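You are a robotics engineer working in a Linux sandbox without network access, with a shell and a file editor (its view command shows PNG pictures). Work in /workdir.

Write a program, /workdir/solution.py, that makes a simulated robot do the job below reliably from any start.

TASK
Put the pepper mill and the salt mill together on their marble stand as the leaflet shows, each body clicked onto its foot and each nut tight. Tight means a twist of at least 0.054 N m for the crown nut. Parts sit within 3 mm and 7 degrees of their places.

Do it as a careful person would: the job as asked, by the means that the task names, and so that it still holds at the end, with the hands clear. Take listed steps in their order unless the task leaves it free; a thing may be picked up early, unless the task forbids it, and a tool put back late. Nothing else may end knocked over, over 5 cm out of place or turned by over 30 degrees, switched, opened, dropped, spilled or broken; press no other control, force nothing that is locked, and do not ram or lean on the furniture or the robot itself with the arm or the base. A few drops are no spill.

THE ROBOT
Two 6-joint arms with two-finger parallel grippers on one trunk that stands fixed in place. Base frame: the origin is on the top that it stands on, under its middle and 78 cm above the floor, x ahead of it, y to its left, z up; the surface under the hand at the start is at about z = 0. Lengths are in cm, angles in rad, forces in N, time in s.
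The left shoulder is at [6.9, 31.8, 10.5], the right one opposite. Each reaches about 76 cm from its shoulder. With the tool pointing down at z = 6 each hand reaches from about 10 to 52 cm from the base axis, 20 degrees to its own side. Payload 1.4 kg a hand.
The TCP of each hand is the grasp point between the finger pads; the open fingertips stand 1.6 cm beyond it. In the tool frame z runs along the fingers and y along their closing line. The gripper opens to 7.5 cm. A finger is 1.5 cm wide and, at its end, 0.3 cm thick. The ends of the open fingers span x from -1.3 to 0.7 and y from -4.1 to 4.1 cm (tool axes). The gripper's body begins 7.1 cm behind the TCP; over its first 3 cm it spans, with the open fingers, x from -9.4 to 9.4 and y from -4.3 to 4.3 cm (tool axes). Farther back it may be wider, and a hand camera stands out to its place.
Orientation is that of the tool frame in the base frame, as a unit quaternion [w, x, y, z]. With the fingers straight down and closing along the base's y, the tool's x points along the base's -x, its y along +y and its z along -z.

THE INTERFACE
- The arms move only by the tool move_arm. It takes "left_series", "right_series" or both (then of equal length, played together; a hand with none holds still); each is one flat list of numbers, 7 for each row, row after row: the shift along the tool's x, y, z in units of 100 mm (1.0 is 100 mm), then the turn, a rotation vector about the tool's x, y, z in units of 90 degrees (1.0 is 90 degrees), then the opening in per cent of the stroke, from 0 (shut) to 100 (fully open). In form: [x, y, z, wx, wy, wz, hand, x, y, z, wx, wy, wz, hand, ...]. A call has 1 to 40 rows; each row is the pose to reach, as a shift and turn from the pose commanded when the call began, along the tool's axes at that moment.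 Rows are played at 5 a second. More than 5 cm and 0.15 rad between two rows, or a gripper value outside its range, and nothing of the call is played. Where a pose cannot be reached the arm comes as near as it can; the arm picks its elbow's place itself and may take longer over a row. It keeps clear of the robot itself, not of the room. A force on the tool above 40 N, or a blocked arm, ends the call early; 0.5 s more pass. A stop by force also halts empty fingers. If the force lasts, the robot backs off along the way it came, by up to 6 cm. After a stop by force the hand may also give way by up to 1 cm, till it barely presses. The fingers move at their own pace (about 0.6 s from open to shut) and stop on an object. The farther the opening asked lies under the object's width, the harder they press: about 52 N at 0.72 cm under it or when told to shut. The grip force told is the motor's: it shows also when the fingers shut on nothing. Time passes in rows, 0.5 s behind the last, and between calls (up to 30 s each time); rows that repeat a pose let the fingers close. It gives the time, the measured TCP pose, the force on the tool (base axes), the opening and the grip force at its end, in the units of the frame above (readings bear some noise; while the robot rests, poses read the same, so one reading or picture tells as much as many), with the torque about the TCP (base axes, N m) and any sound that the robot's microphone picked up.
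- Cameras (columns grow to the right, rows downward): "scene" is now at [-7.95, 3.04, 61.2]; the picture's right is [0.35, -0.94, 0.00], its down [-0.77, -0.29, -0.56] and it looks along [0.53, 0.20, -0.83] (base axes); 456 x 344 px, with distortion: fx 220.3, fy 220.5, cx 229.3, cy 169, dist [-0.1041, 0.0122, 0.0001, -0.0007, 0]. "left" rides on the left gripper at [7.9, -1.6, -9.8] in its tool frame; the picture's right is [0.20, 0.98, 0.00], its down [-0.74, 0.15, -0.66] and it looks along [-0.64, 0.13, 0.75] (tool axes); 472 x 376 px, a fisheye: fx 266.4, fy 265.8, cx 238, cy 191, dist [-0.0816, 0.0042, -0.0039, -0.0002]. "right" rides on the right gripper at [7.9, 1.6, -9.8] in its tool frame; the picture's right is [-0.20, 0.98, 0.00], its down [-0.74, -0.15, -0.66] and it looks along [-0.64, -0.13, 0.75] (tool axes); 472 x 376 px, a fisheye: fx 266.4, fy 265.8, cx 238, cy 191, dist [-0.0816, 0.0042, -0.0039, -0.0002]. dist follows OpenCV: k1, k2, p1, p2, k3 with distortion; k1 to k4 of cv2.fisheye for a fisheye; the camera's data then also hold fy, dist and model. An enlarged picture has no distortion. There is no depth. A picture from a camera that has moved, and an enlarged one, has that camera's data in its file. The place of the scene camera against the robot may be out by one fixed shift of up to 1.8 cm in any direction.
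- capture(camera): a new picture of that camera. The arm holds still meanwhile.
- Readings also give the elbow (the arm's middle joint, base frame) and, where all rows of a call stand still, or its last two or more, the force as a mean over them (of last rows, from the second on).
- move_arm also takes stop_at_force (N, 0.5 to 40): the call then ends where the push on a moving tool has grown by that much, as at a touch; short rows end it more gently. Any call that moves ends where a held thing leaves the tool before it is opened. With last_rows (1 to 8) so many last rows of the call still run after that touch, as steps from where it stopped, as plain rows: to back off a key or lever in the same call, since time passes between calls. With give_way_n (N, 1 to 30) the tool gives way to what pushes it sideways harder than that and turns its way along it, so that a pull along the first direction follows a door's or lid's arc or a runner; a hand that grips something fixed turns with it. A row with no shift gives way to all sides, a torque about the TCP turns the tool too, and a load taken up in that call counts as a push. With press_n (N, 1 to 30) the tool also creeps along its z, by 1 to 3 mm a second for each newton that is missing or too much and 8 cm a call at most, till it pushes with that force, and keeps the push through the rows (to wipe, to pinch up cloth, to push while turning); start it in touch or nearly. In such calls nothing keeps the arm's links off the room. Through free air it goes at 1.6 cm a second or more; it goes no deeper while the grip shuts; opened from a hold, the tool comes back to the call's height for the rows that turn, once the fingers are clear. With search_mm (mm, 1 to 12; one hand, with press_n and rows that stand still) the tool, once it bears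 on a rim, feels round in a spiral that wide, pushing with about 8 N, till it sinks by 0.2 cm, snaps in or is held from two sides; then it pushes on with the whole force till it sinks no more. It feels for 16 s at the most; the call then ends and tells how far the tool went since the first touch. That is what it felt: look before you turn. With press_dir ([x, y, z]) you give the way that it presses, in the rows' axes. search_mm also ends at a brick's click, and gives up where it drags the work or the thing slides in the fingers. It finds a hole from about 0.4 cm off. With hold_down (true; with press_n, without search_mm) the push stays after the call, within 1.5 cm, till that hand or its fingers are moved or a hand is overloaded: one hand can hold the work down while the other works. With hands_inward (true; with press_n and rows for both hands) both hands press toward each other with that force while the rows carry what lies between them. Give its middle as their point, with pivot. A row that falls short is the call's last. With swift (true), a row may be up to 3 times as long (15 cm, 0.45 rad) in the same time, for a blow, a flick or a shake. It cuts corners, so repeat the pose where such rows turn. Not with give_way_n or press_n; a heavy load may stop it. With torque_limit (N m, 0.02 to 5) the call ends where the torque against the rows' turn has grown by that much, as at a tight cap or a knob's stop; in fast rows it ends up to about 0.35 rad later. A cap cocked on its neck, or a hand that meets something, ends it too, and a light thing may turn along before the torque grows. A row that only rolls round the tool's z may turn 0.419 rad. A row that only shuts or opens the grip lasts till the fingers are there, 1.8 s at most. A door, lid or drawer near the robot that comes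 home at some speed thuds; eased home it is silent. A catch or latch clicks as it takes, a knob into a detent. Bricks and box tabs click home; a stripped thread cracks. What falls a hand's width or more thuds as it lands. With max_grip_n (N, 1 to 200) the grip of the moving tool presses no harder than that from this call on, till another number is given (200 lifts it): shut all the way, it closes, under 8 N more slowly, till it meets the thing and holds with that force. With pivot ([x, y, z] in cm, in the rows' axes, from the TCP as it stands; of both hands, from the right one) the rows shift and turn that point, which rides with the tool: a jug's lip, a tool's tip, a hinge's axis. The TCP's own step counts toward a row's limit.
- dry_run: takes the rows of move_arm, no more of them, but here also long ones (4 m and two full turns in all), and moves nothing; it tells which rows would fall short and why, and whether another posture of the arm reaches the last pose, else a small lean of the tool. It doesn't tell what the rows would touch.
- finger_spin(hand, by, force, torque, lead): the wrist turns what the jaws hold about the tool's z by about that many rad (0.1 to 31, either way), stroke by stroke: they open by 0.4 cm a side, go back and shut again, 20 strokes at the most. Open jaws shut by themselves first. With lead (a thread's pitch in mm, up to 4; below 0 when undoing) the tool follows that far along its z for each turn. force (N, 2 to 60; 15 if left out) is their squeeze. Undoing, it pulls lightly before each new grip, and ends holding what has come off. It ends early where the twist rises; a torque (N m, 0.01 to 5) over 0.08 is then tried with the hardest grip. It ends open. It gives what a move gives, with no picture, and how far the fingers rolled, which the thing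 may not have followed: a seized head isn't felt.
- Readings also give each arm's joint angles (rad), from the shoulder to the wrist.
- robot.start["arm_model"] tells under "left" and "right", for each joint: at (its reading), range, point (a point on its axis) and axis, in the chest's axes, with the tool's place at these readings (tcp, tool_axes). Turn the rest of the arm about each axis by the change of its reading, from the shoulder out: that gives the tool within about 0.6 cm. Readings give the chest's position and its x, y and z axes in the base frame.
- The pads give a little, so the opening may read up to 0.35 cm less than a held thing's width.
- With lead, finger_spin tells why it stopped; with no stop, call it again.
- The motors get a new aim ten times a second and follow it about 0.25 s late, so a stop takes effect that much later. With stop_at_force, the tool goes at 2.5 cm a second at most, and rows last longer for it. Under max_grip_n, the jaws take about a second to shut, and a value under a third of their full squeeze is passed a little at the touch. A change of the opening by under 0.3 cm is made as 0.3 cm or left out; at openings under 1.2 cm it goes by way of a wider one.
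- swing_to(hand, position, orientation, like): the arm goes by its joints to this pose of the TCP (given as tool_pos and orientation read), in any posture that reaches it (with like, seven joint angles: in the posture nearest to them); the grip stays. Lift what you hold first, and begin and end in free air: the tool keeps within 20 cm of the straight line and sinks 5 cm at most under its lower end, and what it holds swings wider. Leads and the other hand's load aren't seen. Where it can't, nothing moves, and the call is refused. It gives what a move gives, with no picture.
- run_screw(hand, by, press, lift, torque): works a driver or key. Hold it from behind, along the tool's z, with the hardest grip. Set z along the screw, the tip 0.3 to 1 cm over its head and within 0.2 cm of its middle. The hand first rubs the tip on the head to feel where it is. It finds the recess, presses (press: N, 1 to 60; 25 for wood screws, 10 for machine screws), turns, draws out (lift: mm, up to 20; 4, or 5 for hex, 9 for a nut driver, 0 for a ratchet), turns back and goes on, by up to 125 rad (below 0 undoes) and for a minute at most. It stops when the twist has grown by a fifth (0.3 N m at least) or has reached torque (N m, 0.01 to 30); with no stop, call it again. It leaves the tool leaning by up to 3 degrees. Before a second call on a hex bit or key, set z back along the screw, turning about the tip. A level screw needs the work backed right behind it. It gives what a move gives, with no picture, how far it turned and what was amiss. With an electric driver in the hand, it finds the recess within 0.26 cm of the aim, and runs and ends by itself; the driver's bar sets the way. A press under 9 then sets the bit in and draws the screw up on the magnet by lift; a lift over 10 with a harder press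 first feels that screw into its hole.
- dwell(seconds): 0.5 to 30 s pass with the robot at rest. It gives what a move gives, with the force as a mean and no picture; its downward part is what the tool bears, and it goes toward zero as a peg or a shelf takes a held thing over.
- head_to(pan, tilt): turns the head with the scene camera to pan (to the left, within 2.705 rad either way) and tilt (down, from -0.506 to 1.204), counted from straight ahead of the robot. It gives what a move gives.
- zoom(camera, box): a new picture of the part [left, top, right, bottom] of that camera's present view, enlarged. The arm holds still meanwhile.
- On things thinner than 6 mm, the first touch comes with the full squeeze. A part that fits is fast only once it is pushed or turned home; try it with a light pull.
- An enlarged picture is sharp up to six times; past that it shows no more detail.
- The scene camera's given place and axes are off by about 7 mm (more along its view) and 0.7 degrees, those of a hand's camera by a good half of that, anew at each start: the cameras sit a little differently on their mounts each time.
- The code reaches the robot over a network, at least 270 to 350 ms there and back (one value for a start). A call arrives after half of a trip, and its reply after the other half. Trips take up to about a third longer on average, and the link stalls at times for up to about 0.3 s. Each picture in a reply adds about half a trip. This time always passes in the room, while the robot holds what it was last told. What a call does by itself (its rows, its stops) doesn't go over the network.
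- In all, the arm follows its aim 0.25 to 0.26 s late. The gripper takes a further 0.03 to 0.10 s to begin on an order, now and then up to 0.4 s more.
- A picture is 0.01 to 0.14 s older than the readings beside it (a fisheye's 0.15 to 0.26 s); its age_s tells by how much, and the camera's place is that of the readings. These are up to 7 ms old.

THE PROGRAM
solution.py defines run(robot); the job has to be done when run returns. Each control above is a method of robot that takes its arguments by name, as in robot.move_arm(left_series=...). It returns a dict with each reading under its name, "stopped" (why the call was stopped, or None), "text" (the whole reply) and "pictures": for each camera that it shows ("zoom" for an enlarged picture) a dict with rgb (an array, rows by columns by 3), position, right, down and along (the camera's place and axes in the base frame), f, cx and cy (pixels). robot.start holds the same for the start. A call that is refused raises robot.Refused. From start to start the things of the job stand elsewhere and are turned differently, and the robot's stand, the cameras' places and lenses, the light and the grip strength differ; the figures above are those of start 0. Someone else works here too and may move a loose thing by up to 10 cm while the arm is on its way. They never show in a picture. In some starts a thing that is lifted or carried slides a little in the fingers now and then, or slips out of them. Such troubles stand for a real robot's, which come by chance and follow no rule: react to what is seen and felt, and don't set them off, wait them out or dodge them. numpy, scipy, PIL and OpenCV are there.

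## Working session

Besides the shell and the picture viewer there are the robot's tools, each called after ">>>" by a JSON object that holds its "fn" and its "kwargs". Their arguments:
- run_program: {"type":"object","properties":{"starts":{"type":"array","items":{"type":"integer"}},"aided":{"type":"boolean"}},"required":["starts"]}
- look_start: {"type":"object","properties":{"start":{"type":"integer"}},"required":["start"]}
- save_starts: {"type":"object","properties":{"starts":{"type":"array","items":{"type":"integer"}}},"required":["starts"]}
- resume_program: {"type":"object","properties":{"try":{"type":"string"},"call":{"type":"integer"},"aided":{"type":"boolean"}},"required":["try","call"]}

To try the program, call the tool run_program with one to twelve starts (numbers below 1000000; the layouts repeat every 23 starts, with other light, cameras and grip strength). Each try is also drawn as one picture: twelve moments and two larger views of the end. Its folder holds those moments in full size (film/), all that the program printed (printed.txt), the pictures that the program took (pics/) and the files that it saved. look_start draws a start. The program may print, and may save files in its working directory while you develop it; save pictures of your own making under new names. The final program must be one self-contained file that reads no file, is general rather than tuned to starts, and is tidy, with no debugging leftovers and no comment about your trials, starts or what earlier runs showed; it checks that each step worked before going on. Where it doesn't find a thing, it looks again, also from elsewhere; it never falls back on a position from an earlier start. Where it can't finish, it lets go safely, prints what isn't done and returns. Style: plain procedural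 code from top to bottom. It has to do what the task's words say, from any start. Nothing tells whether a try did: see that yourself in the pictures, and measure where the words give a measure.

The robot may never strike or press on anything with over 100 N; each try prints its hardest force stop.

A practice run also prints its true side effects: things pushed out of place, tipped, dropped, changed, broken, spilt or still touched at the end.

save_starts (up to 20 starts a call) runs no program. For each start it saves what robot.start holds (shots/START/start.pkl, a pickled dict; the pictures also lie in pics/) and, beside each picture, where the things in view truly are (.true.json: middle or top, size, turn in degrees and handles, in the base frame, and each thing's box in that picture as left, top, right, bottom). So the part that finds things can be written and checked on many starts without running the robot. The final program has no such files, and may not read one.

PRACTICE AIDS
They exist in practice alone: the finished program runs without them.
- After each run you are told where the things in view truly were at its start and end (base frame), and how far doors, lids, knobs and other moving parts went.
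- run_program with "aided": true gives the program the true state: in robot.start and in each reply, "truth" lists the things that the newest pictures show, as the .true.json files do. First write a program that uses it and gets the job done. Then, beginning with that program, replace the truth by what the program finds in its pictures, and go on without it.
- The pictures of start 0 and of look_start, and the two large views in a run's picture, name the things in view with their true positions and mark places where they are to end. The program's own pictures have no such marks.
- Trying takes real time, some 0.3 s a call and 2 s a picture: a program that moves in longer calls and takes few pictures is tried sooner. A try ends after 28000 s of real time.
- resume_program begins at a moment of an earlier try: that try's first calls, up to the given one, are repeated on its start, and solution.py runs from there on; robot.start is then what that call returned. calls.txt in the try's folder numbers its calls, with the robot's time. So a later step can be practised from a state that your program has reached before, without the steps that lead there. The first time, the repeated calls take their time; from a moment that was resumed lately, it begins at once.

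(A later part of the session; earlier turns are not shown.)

>>> {"fn": "run_program", "kwargs": {"starts": [0,2,3,4,6,8,10,11,12,13,15,21], "aided": true}}

```text
start 0: the program ran to its end; ended at 895 s after 383 calls; force stops 0; side effects: none; picture: runs/022_start0/film.png
truly, at the start (base frame, cm): pepper mill foot middle [35.0, 51.2, 4.6], turned -90.0 degrees; silver cone shaft middle [44.5, 43.9, 10.6], turned -91.0 degrees; silver burr ring middle [26.0, 59.7, 4.9], turned -90.0 degrees; mill spring middle [28.5, 53.7, 5.0], turned -90.0 degrees; pepper mill head middle [43.5, 59.4, 5.3], turned -90.0 degrees; salt mill foot middle [26.5, 15.7, 4.6], turned -90.0 degrees; white cone shaft middle [35.7, 15.0, 10.6], turned -90.0 degrees; white burr ring middle [26.5, 24.7, 4.9], turned -90.0 degrees; mill spring middle [28.5, 48.2, 5.0], turned -90.0 degrees; salt mill head middle [35.0, 59.4, 5.3], turned -90.0 degrees; pepper mill body middle [43.5, 51.2, 7.7], turned -90.0 degrees; crown nut middle [23.3, 53.7, 4.4], turned -90.0 degrees; salt mill body middle [43.5, 15.0, 7.7], turned -90.0 degrees; crown nut middle [23.3, 48.2, 4.4], turned -90.0 degrees; potato piece middle [40.7, -33.4, 3.4], turned -87.0 degrees; potato piece middle [45.7, -33.1, 3.7], turned -82.0 degrees
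truly, at the end (base frame, cm): pepper mill foot middle [39.5, 35.0, 6.6], turned -113.0 degrees; silver cone shaft middle [39.5, 35.0, 11.8], turned -90.0 degrees; silver burr ring middle [39.5, 35.0, 7.3], turned 134.0 degrees; mill spring middle [39.5, 25.5, 8.9], turned -163.0 degrees; pepper mill head middle [43.5, 59.4, 5.3], turned -90.0 degrees; salt mill foot middle [39.5, 25.4, 6.6], turned -108.0 degrees; mill spring middle [39.6, 35.0, 8.9], turned -150.0 degrees; salt mill head middle [35.0, 59.4, 5.3], turned -90.0 degrees; pepper mill body middle [39.5, 35.0, 11.0], turned -141.0 degrees; crown nut middle [23.3, 53.7, 4.4], turned -90.0 degrees; salt mill body middle [39.5, 25.4, 11.0], turned -102.0 degrees; crown nut middle [23.3, 48.2, 4.4], turned -90.0 degrees; potato piece middle [40.7, -33.4, 3.4], turned -87.0 degrees; potato piece middle [45.7, -33.1, 3.7], turned -82.0 degrees; potato piece middle [43.9, -31.0, 2.3], turned -92.0 degrees; potato piece middle [42.2, -35.7, 2.9], turned -97.0 degrees
the pepper head is not where it was; trying again
the pepper head is not where it was; trying again
the pepper head is not where it was; trying again
the pepper head is not where it was; trying again
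Stopped: the pepper head could not be fitted. Not done: pepper head, salt head, pepper nut, salt nut

start 2: the program ran to its end; ended at 443 s after 203 calls; force stops 0; side effects: none; picture: runs/022_start2/film.png
truly, at the start (base frame, cm): pepper mill foot middle [30.0, 56.2, 4.6], turned -90.0 degrees; silver cone shaft middle [39.5, 48.8, 10.6], turned -90.0 degrees; silver burr ring middle [21.0, 64.7, 4.9], turned -90.0 degrees; mill spring middle [23.5, 58.7, 5.0], turned -90.0 degrees; pepper mill head middle [38.5, 64.4, 5.3], turned -90.0 degrees; salt mill foot middle [21.5, 20.7, 4.6], turned -90.0 degrees; white cone shaft middle [30.7, 20.0, 10.6], turned -90.0 degrees; white burr ring middle [21.5, 29.7, 4.9], turned -90.0 degrees; salt mill head middle [30.0, 64.4, 5.3], turned -90.0 degrees; pepper mill body middle [38.5, 56.2, 7.7], turned -90.0 degrees; salt mill body middle [38.5, 20.0, 7.7], turned -90.0 degrees; crown nut middle [18.3, 53.2, 4.4], turned -90.0 degrees; potato piece middle [40.7, -28.1, 3.7], turned -82.0 degrees; potato piece middle [41.1, -32.0, 3.9], turned -90.0 degrees; potato piece middle [38.3, -32.7, 3.3], turned -90.0 degrees; wooden bowl middle [36.8, -32.9, 4.2], turned -90.0 degrees
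truly, at the end (base frame, cm): pepper mill foot middle [34.5, 40.0, 6.6], turned -112.0 degrees; silver cone shaft middle [34.5, 40.0, 11.8], turned -88.0 degrees; silver burr ring middle [34.6, 40.0, 7.3], turned 132.0 degrees; mill spring middle [23.5, 58.7, 5.0], turned -90.0 degrees; pepper mill head middle [38.5, 64.4, 5.3], turned -90.0 degrees; salt mill foot middle [34.5, 30.4, 6.6], turned -101.0 degrees; white cone shaft middle [34.5, 30.4, 11.8], turned -93.0 degrees; white burr ring middle [21.5, 29.7, 4.9], turned -90.0 degrees; salt mill head middle [30.0, 64.4, 5.3], turned -90.0 degrees; pepper mill body middle [38.5, 56.2, 7.7], turned -90.0 degrees; salt mill body middle [38.5, 20.0, 7.7], turned -90.0 degrees; crown nut middle [18.3, 53.2, 4.4], turned -90.0 degrees; potato piece middle [40.7, -28.1, 3.7], turned -82.0 degrees; potato piece middle [41.1, -32.0, 3.9], turned -90.0 degrees; potato piece middle [38.3, -32.7, 3.3], turned -90.0 degrees; wooden bowl middle [36.8, -32.9, 4.2], turned -90.0 degrees
the salt ring was not gripped; trying again
there is no free way for the hand; trying again
there is no free way for the hand; trying again
there is no free way for the hand; trying again
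Stopped: the salt ring could not be fitted. Not done: salt ring, pepper spring, salt spring, pepper body, salt body, pepper head, salt head, pepper nut, salt nut
The hand could not be drawn back: there is no free way for the hand.

start 3: the program ran to its end; ended at 2297 s after 1023 calls; force stops 0; side effects: none; picture: runs/022_start3/film.png
truly, at the start (base frame, cm): pepper mill foot middle [35.0, 51.2, 4.6], turned -90.0 degrees; silver cone shaft middle [44.5, 43.8, 10.6], turned -90.0 degrees; silver burr ring middle [26.0, 59.7, 4.9], turned -90.0 degrees; mill spring middle [28.5, 53.7, 5.0], turned -90.0 degrees; pepper mill head middle [43.5, 59.4, 5.3], turned -90.0 degrees; salt mill foot middle [26.5, 15.7, 4.6], turned -90.0 degrees; white cone shaft middle [35.7, 15.0, 10.6], turned -90.0 degrees; white burr ring middle [26.5, 24.7, 4.9], turned -90.0 degrees; mill spring middle [28.5, 48.2, 5.0], turned -90.0 degrees; salt mill head middle [35.0, 59.4, 5.3], turned -90.0 degrees; pepper mill body middle [43.5, 51.2, 7.7], turned -90.0 degrees; crown nut middle [23.3, 53.7, 4.4], turned -90.0 degrees; salt mill body middle [43.5, 15.0, 7.7], turned -90.0 degrees; crown nut middle [23.3, 48.2, 4.4], turned -90.0 degrees; potato piece middle [40.7, -33.4, 3.4], turned -87.0 degrees; potato piece middle [45.7, -33.1, 3.7], turned -82.0 degrees
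truly, at the end (base frame, cm): pepper mill foot middle [39.7, 35.0, 6.6], turned -109.0 degrees; silver cone shaft middle [39.6, 35.0, 11.8], turned -89.0 degrees; silver burr ring middle [39.7, 35.0, 7.3], turned 139.0 degrees; mill spring middle [39.6, 35.0, 8.9], turned -174.0 degrees; pepper mill head middle [39.7, 35.0, 16.2], turned -85.0 degrees; salt mill foot middle [39.7, 25.4, 6.6], turned -109.0 degrees; white cone shaft middle [39.6, 25.4, 11.8], turned -90.0 degrees; mill spring middle [39.6, 25.5, 8.9], turned -153.0 degrees; salt mill head middle [39.7, 25.4, 16.2], turned -131.0 degrees; pepper mill body middle [39.7, 35.0, 11.0], turned -137.0 degrees; crown nut middle [39.6, 35.0, 18.6], turned -141.0 degrees; salt mill body middle [39.7, 25.4, 11.0], turned -87.0 degrees; crown nut middle [21.9, 47.6, 4.4], turned -85.0 degrees; potato piece middle [40.7, -33.4, 3.4], turned -87.0 degrees; potato piece middle [45.7, -33.1, 3.7], turned -82.0 degrees; potato piece middle [43.9, -31.0, 2.3], turned -92.0 degrees
the salt ring is not where it was; trying again
the arm was stopped: stopped in row 32 (left hand): the held thing left the tool; the commanded pose is now the measured one; trying again
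the pepper nut does not go in; trying again
the pepper nut does not go in; trying again
the pepper nut does not go in; trying again
Stopped: the pepper nut could not be fitted. Not done: pepper nut, salt nut

start 4: the program ran to its end; ended at 817 s after 336 calls; force stops 0; side effects: none; picture: runs/022_start4/film.png
truly, at the start (base frame, cm): pepper mill foot middle [35.0, 51.2, 4.6], turned -90.0 degrees; silver cone shaft middle [44.5, 43.7, 10.6], turned -89.0 degrees; silver burr ring middle [26.0, 59.7, 4.9], turned -90.0 degrees; mill spring middle [28.5, 53.7, 5.0], turned -90.0 degrees; pepper mill head middle [43.5, 59.4, 5.3], turned -90.0 degrees; salt mill foot middle [26.5, 15.7, 4.6], turned -90.0 degrees; white cone shaft middle [35.7, 15.0, 10.6], turned -90.0 degrees; white burr ring middle [26.5, 24.7, 4.9], turned -90.0 degrees; mill spring middle [28.5, 48.2, 5.0], turned -90.0 degrees; salt mill head middle [35.0, 59.4, 5.3], turned -90.0 degrees; pepper mill body middle [43.5, 51.2, 7.7], turned -90.0 degrees; crown nut middle [23.3, 53.7, 4.4], turned -90.0 degrees; salt mill body middle [43.5, 15.0, 7.7], turned -90.0 degrees; crown nut middle [23.3, 48.2, 4.4], turned -90.0 degrees; potato piece middle [40.7, -33.4, 3.4], turned -87.0 degrees; potato piece middle [45.7, -33.1, 3.7], turned -82.0 degrees
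truly, at the end (base frame, cm): pepper mill foot middle [39.5, 35.2, 6.6], turned -145.0 degrees; silver cone shaft middle [39.6, 35.1, 11.8], turned -88.0 degrees; silver burr ring middle [26.0, 59.7, 4.9], turned -90.0 degrees; mill spring middle [28.5, 53.7, 5.0], turned -90.0 degrees; pepper mill head middle [43.5, 59.4, 5.3], turned -90.0 degrees; salt mill foot middle [39.5, 25.5, 6.6], turned -170.0 degrees; white cone shaft middle [44.8, 23.8, 5.8], turned -31.0 degrees; white burr ring middle [26.5, 24.7, 4.9], turned -90.0 degrees; mill spring middle [28.5, 48.2, 5.0], turned -90.0 degrees; salt mill head middle [35.0, 59.4, 5.3], turned -90.0 degrees; pepper mill body middle [43.5, 51.2, 7.7], turned -90.0 degrees; crown nut middle [23.3, 53.7, 4.4], turned -90.0 degrees; salt mill body middle [43.5, 15.0, 7.7], turned -90.0 degrees; crown nut middle [23.3, 48.2, 4.4], turned -90.0 degrees; potato piece middle [40.7, -33.4, 3.4], turned -87.0 degrees; potato piece middle [45.7, -33.1, 3.7], turned -82.0 degrees
the salt foot is not where it was; trying again
the salt shaft is not seen where it should be; trying again
the salt shaft was not found; trying again
the salt shaft is not where it was; trying again
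the salt shaft is not where it was; trying again
Stopped: the salt shaft could not be fitted. Not done: salt shaft, pepper ring, salt ring, pepper spring, salt spring, pepper body, salt body, pepper head, salt head, pepper nut, salt nut

start 6: the program ran to its end; ended at 552 s after 215 calls; force stops 0; side effects: none; picture: runs/022_start6/film.png
truly, at the start (base frame, cm): pepper mill foot middle [35.0, 46.2, 4.6], turned -90.0 degrees; silver cone shaft middle [44.5, 38.8, 10.6], turned -90.0 degrees; silver burr ring middle [26.0, 54.7, 4.9], turned -90.0 degrees; mill spring middle [28.5, 48.7, 5.0], turned -90.0 degrees; pepper mill head middle [43.5, 54.4, 5.3], turned -90.0 degrees; salt mill foot middle [26.5, 10.7, 4.6], turned -90.0 degrees; white cone shaft middle [35.7, 10.0, 10.6], turned -90.0 degrees; white burr ring middle [26.5, 19.7, 4.9], turned -90.0 degrees; mill spring middle [28.5, 43.2, 5.0], turned -90.0 degrees; salt mill head middle [35.0, 54.4, 5.3], turned -90.0 degrees; pepper mill body middle [43.5, 46.2, 7.7], turned -90.0 degrees; crown nut middle [23.3, 48.7, 4.4], turned -90.0 degrees; salt mill body middle [43.5, 10.0, 7.7], turned -90.0 degrees; crown nut middle [23.3, 43.2, 4.4], turned -90.0 degrees; butter wrapper middle [38.0, -26.1, 3.1], its own corners [[36.8, -24.0, 3.0], [35.9, -27.3, 3.1], [39.1, -28.2, 3.1], [40.0, -24.9, 3.0]], 100% lying open; small glass bowl middle [38.1, -25.9, 2.1], turned -90.0 degrees
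truly, at the end (base frame, cm): pepper mill foot middle [39.5, 30.0, 6.6], turned -116.0 degrees; silver cone shaft middle [39.5, 30.0, 11.8], turned -89.0 degrees; silver burr ring middle [30.4, 55.1, 5.2], turned -89.0 degrees; mill spring middle [28.5, 48.7, 5.0], turned -90.0 degrees; pepper mill head middle [43.5, 54.4, 5.3], turned -90.0 degrees; salt mill foot middle [39.5, 20.5, 6.6], turned -118.0 degrees; white cone shaft middle [39.5, 20.4, 11.8], turned -89.0 degrees; white burr ring middle [26.5, 19.7, 4.9], turned -90.0 degrees; mill spring middle [28.5, 43.2, 5.0], turned -90.0 degrees; salt mill head middle [35.0, 54.4, 5.3], turned -90.0 degrees; pepper mill body middle [43.5, 46.2, 7.7], turned -90.0 degrees; crown nut middle [23.3, 48.7, 4.4], turned -90.0 degrees; salt mill body middle [43.5, 10.0, 7.7], turned -90.0 degrees; crown nut middle [23.3, 43.2, 4.4], turned -90.0 degrees; butter wrapper middle [38.0, -26.1, 3.1], its own corners [[36.8, -24.0, 3.0], [35.9, -27.3, 3.1], [39.1, -28.2, 3.1], [40.0, -24.9, 3.0]], 100% lying open; small glass bowl middle [38.1, -25.9, 2.1], turned -90.0 degrees
the arm was stopped: stopped in row 11 (left hand): the held thing left the tool; the commanded pose is now the measured one; trying again
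the pepper ring is not where it was; trying again
the pepper ring is not where it was; trying again
the pepper ring is not where it was; trying again
Stopped: the pepper ring could not be fitted. Not done: pepper ring, salt ring, pepper spring, salt spring, pepper body, salt body, pepper head, salt head, pepper nut, salt nut

start 8: the program ran to its end; ended at 1573 s after 608 calls; force stops 0; side effects: none; picture: runs/022_start8/film.png
truly, at the start (base frame, cm): pepper mill foot middle [35.0, 41.2, 4.6], turned -90.0 degrees; silver cone shaft middle [44.5, 33.8, 10.6], turned -90.0 degrees; silver burr ring middle [26.0, 49.7, 4.9], turned -90.0 degrees; mill spring middle [28.5, 43.7, 5.0], turned -90.0 degrees; pepper mill head middle [43.5, 49.4, 5.3], turned -90.0 degrees; salt mill foot middle [26.5, 5.7, 4.6], turned -90.0 degrees; white cone shaft middle [35.7, 5.0, 10.6], turned -90.0 degrees; white burr ring middle [26.5, 14.7, 4.9], turned -90.0 degrees; mill spring middle [28.5, 38.2, 5.0], turned -90.0 degrees; salt mill head middle [35.0, 49.4, 5.3], turned -90.0 degrees; pepper mill body middle [43.5, 41.2, 7.7], turned -90.0 degrees; crown nut middle [23.3, 43.7, 4.4], turned -90.0 degrees; salt mill body middle [43.5, 5.0, 7.7], turned -90.0 degrees; crown nut middle [23.3, 38.2, 4.4], turned -90.0 degrees; butter wrapper middle [38.0, -31.1, 3.1], its own corners [[36.8, -29.0, 3.0], [35.9, -32.3, 3.1], [39.1, -33.2, 3.1], [40.0, -29.9, 3.0]], 100% lying open; small glass bowl middle [38.1, -30.9, 2.1], turned -90.0 degrees
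truly, at the end (base frame, cm): pepper mill foot middle [39.6, 25.0, 6.6], turned -116.0 degrees; silver cone shaft middle [39.5, 25.0, 11.8], turned -95.0 degrees; silver burr ring middle [39.6, 25.0, 7.3], turned 124.0 degrees; pepper mill head middle [39.5, 25.1, 16.2], turned -124.0 degrees; salt mill foot middle [39.5, 15.4, 6.6], turned -132.0 degrees; white burr ring middle [39.5, 15.4, 7.3], turned -39.0 degrees; mill spring middle [39.5, 15.3, 8.9], turned -154.0 degrees; salt mill head middle [39.6, 15.5, 16.2], turned -125.0 degrees; pepper mill body middle [39.6, 25.0, 11.0], turned -125.0 degrees; crown nut middle [39.5, 25.0, 18.6], turned -116.0 degrees; salt mill body middle [39.5, 15.4, 11.0], turned -156.0 degrees; crown nut middle [39.5, 15.4, 18.6], turned -142.0 degrees; butter wrapper middle [38.0, -31.1, 3.1], its own corners [[36.8, -29.0, 3.0], [35.9, -32.3, 3.1], [39.1, -33.2, 3.1], [40.0, -29.9, 3.0]], 100% lying open; small glass bowl middle [38.1, -30.9, 2.1], turned -90.0 degrees; butter piece middle [38.0, -31.3, 1.8]; small glass bowl middle [47.1, -31.6, 2.1], turned -90.0 degrees
the arm was stopped: stopped in row 31 (left hand): the held thing left the tool; the commanded pose is now the measured one; trying again
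the salt nut is not where it was; trying again
the salt nut is not where it was; trying again
the salt nut is not where it was; trying again
Stopped: the salt nut could not be fitted. Not done: salt nut

start 10: the program ran to its end; ended at 1381 s after 491 calls; force stops 0; side effects: none; picture: runs/022_start10/film.png
truly, at the start (base frame, cm): pepper mill foot middle [35.0, 51.2, 4.6], turned -90.0 degrees; silver cone shaft middle [44.6, 43.8, 10.6], turned -86.0 degrees; silver burr ring middle [26.0, 59.7, 4.9], turned -90.0 degrees; mill spring middle [28.5, 53.7, 5.0], turned -90.0 degrees; pepper mill head middle [43.5, 59.4, 5.3], turned -90.0 degrees; salt mill foot middle [26.5, 15.7, 4.6], turned -90.0 degrees; white cone shaft middle [35.7, 15.0, 10.6], turned -90.0 degrees; white burr ring middle [26.5, 24.7, 4.9], turned -90.0 degrees; mill spring middle [28.5, 48.2, 5.0], turned -90.0 degrees; salt mill head middle [35.0, 59.4, 5.3], turned -90.0 degrees; pepper mill body middle [43.5, 51.2, 7.7], turned -90.0 degrees; crown nut middle [23.3, 53.7, 4.4], turned -90.0 degrees; salt mill body middle [43.5, 15.0, 7.7], turned -90.0 degrees; crown nut middle [23.3, 48.2, 4.4], turned -90.0 degrees; potato piece middle [40.7, -33.4, 3.4], turned -87.0 degrees; potato piece middle [45.7, -33.1, 3.7], turned -82.0 degrees
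truly, at the end (base frame, cm): pepper mill foot middle [39.5, 35.1, 6.6], turned -113.0 degrees; silver cone shaft middle [39.5, 35.1, 11.8], turned -95.0 degrees; silver burr ring middle [39.5, 35.1, 7.3], turned 132.0 degrees; mill spring middle [39.5, 35.1, 8.9], turned 172.0 degrees; pepper mill head middle [39.5, 35.2, 16.2], turned -91.0 degrees; salt mill foot middle [39.5, 25.5, 6.6], turned -117.0 degrees; white burr ring middle [39.5, 25.5, 7.3], turned -31.0 degrees; mill spring middle [39.4, 25.5, 8.9], turned -164.0 degrees; salt mill head middle [39.5, 25.6, 16.2], turned -80.0 degrees; pepper mill body middle [39.5, 35.1, 11.0], turned -140.0 degrees; crown nut middle [39.5, 35.1, 18.6], turned 175.0 degrees; salt mill body middle [39.5, 25.5, 11.0], turned -101.0 degrees; crown nut middle [39.5, 25.6, 18.6], turned -126.0 degrees; potato piece middle [40.7, -33.4, 3.4], turned -87.0 degrees; potato piece middle [45.7, -33.1, 3.7], turned -82.0 degrees; potato piece middle [43.9, -31.0, 2.3], turned -92.0 degrees
Both mills are assembled.

start 11: the program ran to its end; ended at 1867 s after 894 calls; force stops 0; side effects: none; picture: runs/022_start11/film.png
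truly, at the start (base frame, cm): pepper mill foot middle [30.0, 51.2, 4.6], turned -90.0 degrees; silver cone shaft middle [39.5, 43.8, 10.6], turned -91.0 degrees; silver burr ring middle [21.0, 59.7, 4.9], turned -90.0 degrees; mill spring middle [23.5, 53.7, 5.0], turned -90.0 degrees; pepper mill head middle [38.5, 59.4, 5.3], turned -90.0 degrees; salt mill foot middle [21.5, 15.7, 4.6], turned -90.0 degrees; white cone shaft middle [30.7, 15.0, 10.6], turned -90.0 degrees; white burr ring middle [21.5, 24.7, 4.9], turned -90.0 degrees; mill spring middle [23.5, 48.2, 5.0], turned -90.0 degrees; salt mill head middle [30.0, 59.4, 5.3], turned -90.0 degrees; pepper mill body middle [38.5, 51.2, 7.7], turned -90.0 degrees; crown nut middle [18.3, 53.7, 4.4], turned -90.0 degrees; salt mill body middle [38.5, 15.0, 7.7], turned -90.0 degrees; crown nut middle [18.3, 48.2, 4.4], turned -90.0 degrees; small glass bowl middle [42.1, -21.6, 2.1], turned -90.0 degrees; butter wrapper middle [33.0, -21.1, 3.1], its own corners [[31.8, -19.0, 3.0], [30.9, -22.3, 3.1], [34.1, -23.2, 3.1], [35.0, -19.9, 3.0]], 100% lying open
truly, at the end (base frame, cm): pepper mill foot middle [34.7, 35.1, 6.6], turned -102.0 degrees; silver cone shaft middle [34.6, 35.1, 11.8], turned -90.0 degrees; silver burr ring middle [34.7, 35.0, 7.3], turned 128.0 degrees; mill spring middle [34.6, 35.0, 8.9], turned 180.0 degrees; pepper mill head middle [34.6, 35.1, 16.2], turned -110.0 degrees; salt mill foot middle [34.5, 25.4, 6.6], turned -90.0 degrees; white cone shaft middle [34.5, 25.4, 11.8], turned -90.0 degrees; mill spring middle [34.5, 25.4, 8.9], turned -168.0 degrees; salt mill head middle [34.5, 25.5, 16.2], turned 151.0 degrees; pepper mill body middle [34.7, 35.1, 11.0],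 turned -140.0 degrees; crown nut middle [18.4, 54.1, 4.4], turned -83.0 degrees; salt mill body middle [34.5, 25.4, 11.0], turned -98.0 degrees; crown nut middle [34.6, 35.1, 18.6], turned -120.0 degrees; small glass bowl middle [42.1, -21.6, 2.1], turned -90.0 degrees; butter wrapper middle [33.0, -21.1, 3.1], its own corners [[31.8, -19.0, 3.0], [30.9, -22.3, 3.1], [34.1, -23.2, 3.1], [35.0, -19.9, 3.0]], 100% lying open; small glass bowl middle [33.1, -20.9, 2.1], turned -90.0 degrees
the salt foot is not where it was; trying again
the arm was stopped: stopped in row 34 (left hand): the held thing left the tool; the commanded pose is now the measured one; trying again
the pepper nut does not go in; trying again
the pepper nut does not go in; trying again
the pepper nut does not go in; trying again
Stopped: the pepper nut could not be fitted. Not done: pepper nut, salt nut

start 12: the program ran to its end; ended at 968 s after 435 calls; force stops 0; side effects: none; picture: runs/022_start12/film.png
truly, at the start (base frame, cm): pepper mill foot middle [30.0, 51.2, 4.6], turned -90.0 degrees; silver cone shaft middle [39.5, 43.8, 10.6], turned -82.0 degrees; silver burr ring middle [21.0, 59.7, 4.9], turned -90.0 degrees; mill spring middle [23.5, 53.7, 5.0], turned -90.0 degrees; pepper mill head middle [38.5, 59.4, 5.3], turned -90.0 degrees; salt mill foot middle [21.5, 15.7, 4.6], turned -90.0 degrees; white cone shaft middle [30.7, 15.0, 10.6], turned -90.0 degrees; white burr ring middle [21.5, 24.7, 4.9], turned -90.0 degrees; mill spring middle [23.5, 48.2, 5.0], turned -90.0 degrees; salt mill head middle [30.0, 59.4, 5.3], turned -90.0 degrees; pepper mill body middle [38.5, 51.2, 7.7], turned -90.0 degrees; crown nut middle [18.3, 53.7,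 4.4], turned -90.0 degrees; salt mill body middle [38.5, 15.0, 7.7], turned -90.0 degrees; crown nut middle [18.3, 48.2, 4.4], turned -90.0 degrees; butter wrapper middle [33.0, -21.1, 3.1], its own corners [[31.8, -19.0, 3.0], [30.9, -22.3, 3.1], [34.1, -23.2, 3.1], [35.0, -19.9, 3.0]], 100% lying open; small glass bowl middle [42.1, -21.6, 2.1], turned -90.0 degrees
truly, at the end (base frame, cm): pepper mill foot middle [34.4, 35.0, 6.6], turned -94.0 degrees; silver cone shaft middle [34.5, 35.0, 11.8], turned -90.0 degrees; silver burr ring middle [34.5, 35.0, 7.3], turned 128.0 degrees; mill spring middle [34.5, 25.4, 8.9], turned -180.0 degrees; pepper mill head middle [40.1, 59.0, 5.3], turned -122.0 degrees; salt mill foot middle [34.5, 25.4, 6.6], turned -110.0 degrees; white cone shaft middle [34.5, 25.4, 11.8], turned -89.0 degrees; white burr ring middle [34.5, 25.4, 7.3], turned -126.0 degrees; mill spring middle [34.6, 35.0, 8.9], turned -166.0 degrees; salt mill head middle [30.0, 59.4, 5.3], turned -90.0 degrees; pepper mill body middle [34.4, 35.0, 11.0], turned -142.0 degrees; crown nut middle [18.3, 53.7, 4.4], turned -90.0 degrees; salt mill body middle [34.5, 25.4, 11.0], turned -98.0 degrees; crown nut middle [18.3, 48.2, 4.4], turned -90.0 degrees; butter wrapper middle [33.0, -21.1, 3.1], its own corners [[31.8, -19.0, 3.0], [30.9, -22.3, 3.1], [34.1, -23.2, 3.1], [35.0, -19.9, 3.0]], 100% lying open; small glass bowl middle [42.1, -21.6, 2.1], turned -90.0 degrees
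the pepper foot does not sit in its place; taking it again
the pepper head is not where it was; trying again
the pepper head was not gripped; trying again
the pepper head is not where it was; trying again
the pepper head is not where it was; trying again
Stopped: the pepper head could not be fitted. Not done: pepper head, salt head, pepper nut, salt nut

start 13: the program ran to its end; ended at 1444 s after 571 calls; force stops 0; side effects: none; picture: runs/022_start13/film.png
truly, at the start (base frame, cm): pepper mill foot middle [35.0, 46.2, 4.6], turned -90.0 degrees; silver cone shaft middle [44.5, 40.3, 10.7], turned -90.0 degrees; silver burr ring middle [26.0, 54.7, 4.9], turned -90.0 degrees; mill spring middle [28.5, 48.7, 5.0], turned -90.0 degrees; pepper mill head middle [43.5, 54.4, 5.3], turned -90.0 degrees; salt mill foot middle [26.5, 10.7, 4.6], turned -90.0 degrees; white cone shaft middle [35.7, 10.0, 10.6], turned -90.0 degrees; white burr ring middle [26.5, 19.7, 4.9], turned -90.0 degrees; mill spring middle [28.5, 43.2, 5.0], turned -90.0 degrees; salt mill head middle [35.0, 54.4, 5.3], turned -90.0 degrees; pepper mill body middle [43.5, 46.2, 7.7], turned -90.0 degrees; crown nut middle [23.3, 48.7, 4.4], turned -90.0 degrees; salt mill body middle [43.5, 10.0, 7.7], turned -90.0 degrees; crown nut middle [23.3, 43.2, 4.4], turned -90.0 degrees; butter wrapper middle [38.0, -26.1, 3.1], its own corners [[36.8, -24.0, 3.0], [35.9, -27.3, 3.1], [39.1, -28.2, 3.1], [40.0, -24.9, 3.0]], 100% lying open; small glass bowl middle [38.1, -25.9, 2.1], turned -90.0 degrees
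truly, at the end (base frame, cm): pepper mill foot middle [38.8, 34.0, 8.3], turned 179.0 degrees; silver cone shaft middle [36.2, 39.9, 6.5], turned 160.0 degrees; silver burr ring middle [36.2, 39.9, 6.5], turned -118.0 degrees; mill spring middle [36.2, 39.9, 6.4], turned -160.0 degrees; pepper mill head middle [34.9, 42.6, 6.0], turned -167.0 degrees; salt mill foot middle [39.5, 20.4, 6.6], turned -120.0 degrees; mill spring middle [39.4, 20.5, 8.9], turned -145.0 degrees; salt mill head middle [39.5, 20.4, 16.2], turned -140.0 degrees; pepper mill body middle [37.0, 37.9, 7.2], turned -171.0 degrees; crown nut middle [33.4, 46.1, 5.4], turned -161.0 degrees; salt mill body middle [39.5, 20.4, 11.0], turned -102.0 degrees; crown nut middle [40.8, 29.7, 6.4], turned -149.0 degrees; butter wrapper middle [38.0, -26.1, 3.1], its own corners [[36.8, -24.0, 3.0], [35.9, -27.3, 3.1], [39.1, -28.2, 3.1], [40.0, -24.9, 3.0]], 100% lying open; small glass bowl middle [38.1, -25.9, 2.1], turned -90.0 degrees; butter piece middle [38.0, -26.3, 1.8]; potato piece middle [43.9, -36.0, 2.3], turned -92.0 degrees
the pepper shaft was not gripped; trying again
the salt ring is not where it was; trying again
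the salt spring is not where it was; trying again
the pepper nut does not sit in its place; taking it again
the pepper nut does not come to its place; trying again
the arm was stopped: stopped in row 7 (left hand): the held thing left the tool; the commanded pose is now the measured one; trying again
the pepper nut is not between the fingers; trying again
the pepper nut is not where it was; trying again
Stopped: the pepper nut could not be fitted. Not done: pepper nut, salt nut

start 15: the program ran to its end; ended at 1254 s after 527 calls; force stops 0; side effects: none; picture: runs/022_start15/film.png
truly, at the start (base frame, cm): pepper mill foot middle [30.0, 46.2, 4.6], turned -90.0 degrees; silver cone shaft middle [39.5, 38.8, 10.6], turned -76.0 degrees; silver burr ring middle [21.0, 54.7, 4.9], turned -90.0 degrees; mill spring middle [23.5, 48.7, 5.0], turned -90.0 degrees; pepper mill head middle [38.5, 54.4, 5.3], turned -90.0 degrees; salt mill foot middle [21.5, 10.7, 4.6], turned -90.0 degrees; white cone shaft middle [30.7, 10.0, 10.6], turned -90.0 degrees; white burr ring middle [21.5, 19.7, 4.9], turned -90.0 degrees; mill spring middle [23.5, 43.2, 5.0], turned -90.0 degrees; salt mill head middle [30.0, 54.4, 5.3], turned -90.0 degrees; pepper mill body middle [38.5, 46.2, 7.7], turned -90.0 degrees; crown nut middle [18.3, 48.7, 4.4], turned -90.0 degrees; salt mill body middle [38.5, 10.0, 7.7], turned -90.0 degrees; crown nut middle [18.3, 43.2, 4.4], turned -90.0 degrees; pepper mill head middle [50.8, -29.0, 16.0], turned to -0.0 degrees (shut 0.0, open 360.0); small glass bowl middle [42.1, -26.6, 2.1], turned -90.0 degrees
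truly, at the end (base frame, cm): pepper mill foot middle [34.7, 29.9, 6.6], turned -161.0 degrees; silver cone shaft middle [45.8, 29.7, 0.8], turned 177.0 degrees; silver burr ring middle [34.8, 29.9, 7.3], turned 180.0 degrees; mill spring middle [23.5, 48.7, 5.0], turned -90.0 degrees; pepper mill head middle [38.5, 54.4, 5.3], turned -90.0 degrees; salt mill foot middle [34.7, 20.4, 6.6], turned -126.0 degrees; white cone shaft middle [34.6, 20.4, 11.8], turned -93.0 degrees; white burr ring middle [21.6, 19.7, 4.9], turned -90.0 degrees; mill spring middle [23.5, 43.2, 5.0], turned -90.0 degrees; salt mill head middle [30.0, 54.4, 5.3], turned -90.0 degrees; pepper mill body middle [38.5, 46.2, 7.7], turned -90.0 degrees; crown nut middle [18.3, 48.7, 4.4], turned -90.0 degrees; salt mill body middle [38.5, 10.0, 7.7], turned -90.0 degrees; crown nut middle [18.3, 43.2, 4.4], turned -90.0 degrees; pepper mill head middle [50.8, -29.0, 16.0], turned to -0.0 degrees (shut 0.0, open 360.0); small glass bowl middle [42.1, -26.6, 2.1], turned -90.0 degrees
truly, parts that move: pepper mill head turns from 0 (shut) to 360 (open) degrees: -0 at the start, -0 to -0 on the way, -0 at the end
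the salt shaft is not where it was; trying again
the pepper ring does not go in; trying again
the salt ring is not where it was; trying again
the salt ring is not where it was; trying again
the salt ring is not where it was; trying again
the salt ring is not where it was; trying again
Stopped: the salt ring could not be fitted. Not done: salt ring, pepper spring, salt spring, pepper body, salt body, pepper head, salt head, pepper nut, salt nut

start 21: the program ran to its end; ended at 812 s after 333 calls; force stops 0; side effects: none; picture: runs/022_start21/film.png
truly, at the start (base frame, cm): pepper mill foot middle [30.0, 41.2, 4.6], turned -90.0 degrees; silver cone shaft middle [39.5, 33.8, 10.6], turned -90.0 degrees; silver burr ring middle [21.0, 49.7, 4.9], turned -90.0 degrees; mill spring middle [23.5, 43.7, 5.0], turned -90.0 degrees; pepper mill head middle [38.5, 49.4, 5.3], turned -90.0 degrees; salt mill foot middle [21.5, 5.7, 4.6], turned -90.0 degrees; white cone shaft middle [30.7, 5.0, 10.6], turned -90.0 degrees; white burr ring middle [21.5, 14.7, 4.9], turned -90.0 degrees; mill spring middle [23.5, 38.2, 5.0], turned -90.0 degrees; salt mill head middle [30.0, 49.4, 5.3], turned -90.0 degrees; pepper mill body middle [38.5, 41.2, 7.7], turned -90.0 degrees; crown nut middle [18.3, 43.7, 4.4], turned -90.0 degrees; salt mill body middle [38.5, 5.0, 7.7], turned -90.0 degrees; crown nut middle [18.3, 38.2, 4.4], turned -90.0 degrees; tub lid middle [40.6, -14.4, 5.2], turned -104.0 degrees; small glass bowl middle [42.3, -22.7, 2.1], turned -90.0 degrees
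truly, at the end (base frame, cm): pepper mill foot middle [33.9, 24.9, 6.8], turned -137.0 degrees; silver cone shaft middle [37.2, 30.1, 4.4], turned 101.0 degrees; silver burr ring middle [21.0, 49.7, 4.9], turned -90.0 degrees; mill spring middle [23.5, 43.7, 5.0], turned -90.0 degrees; pepper mill head middle [38.5, 49.4, 5.3], turned -90.0 degrees; salt mill foot middle [34.5, 15.3, 6.6], turned -44.0 degrees; white cone shaft middle [30.7, 5.0, 10.6], turned -90.0 degrees; white burr ring middle [21.5, 14.7, 4.9], turned -90.0 degrees; mill spring middle [23.5, 38.2, 5.0], turned -90.0 degrees; salt mill head middle [30.0, 49.4, 5.3], turned -90.0 degrees; pepper mill body middle [38.5, 41.2, 7.7], turned -90.0 degrees; crown nut middle [18.3, 43.7, 4.4], turned -90.0 degrees; salt mill body middle [38.5, 5.0, 7.7], turned -90.0 degrees; crown nut middle [18.3, 38.2, 4.4], turned -90.0 degrees; tub lid middle [40.6, -14.4, 5.2], turned -104.0 degrees; small glass bowl middle [42.3, -22.7, 2.1], turned -90.0 degrees
the pepper shaft is not seen where it should be; trying again
the pepper shaft is not where it was; trying again
the pepper shaft is not where it was; trying again
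the pepper shaft is not where it was; trying again
Stopped: the pepper shaft could not be fitted. Not done: pepper shaft, salt shaft, pepper ring, salt ring, pepper spring, salt spring, pepper body, salt body, pepper head, salt head, pepper nut, salt nut
```

```bash
cd /workdir && cp -r src old/src_022 && for s in 0 2 3 4 6 8 10 11 12 13 15 21; do echo $s $(tail -1 runs/022_start$s/trace.txt); done; du -sh runs/022_start0; df -h . | tail -1
```

```text
0 [383 895s] real 2372 cpu 228
2 [203 443s] real 1318 cpu 125
3 [1023 2296s] real 7366 cpu 407
4 [336 817s] real 2479 cpu 319
6 [215 552s] real 1447 cpu 198
8 [608 1573s] real 4552 cpu 275
10 [491 1381s] real 4100 cpu 223
11 [894 1867s] real 5928 cpu 369
12 [435 967s] real 2636 cpu 260
13 [571 1444s] real 3853 cpu 324
15 [527 1253s] real 4076 cpu 436
21 [333 812s] real 2556 cpu 291
77M	runs/022_start0
/dev/vda        252G  3.9G   78G   5% /
```

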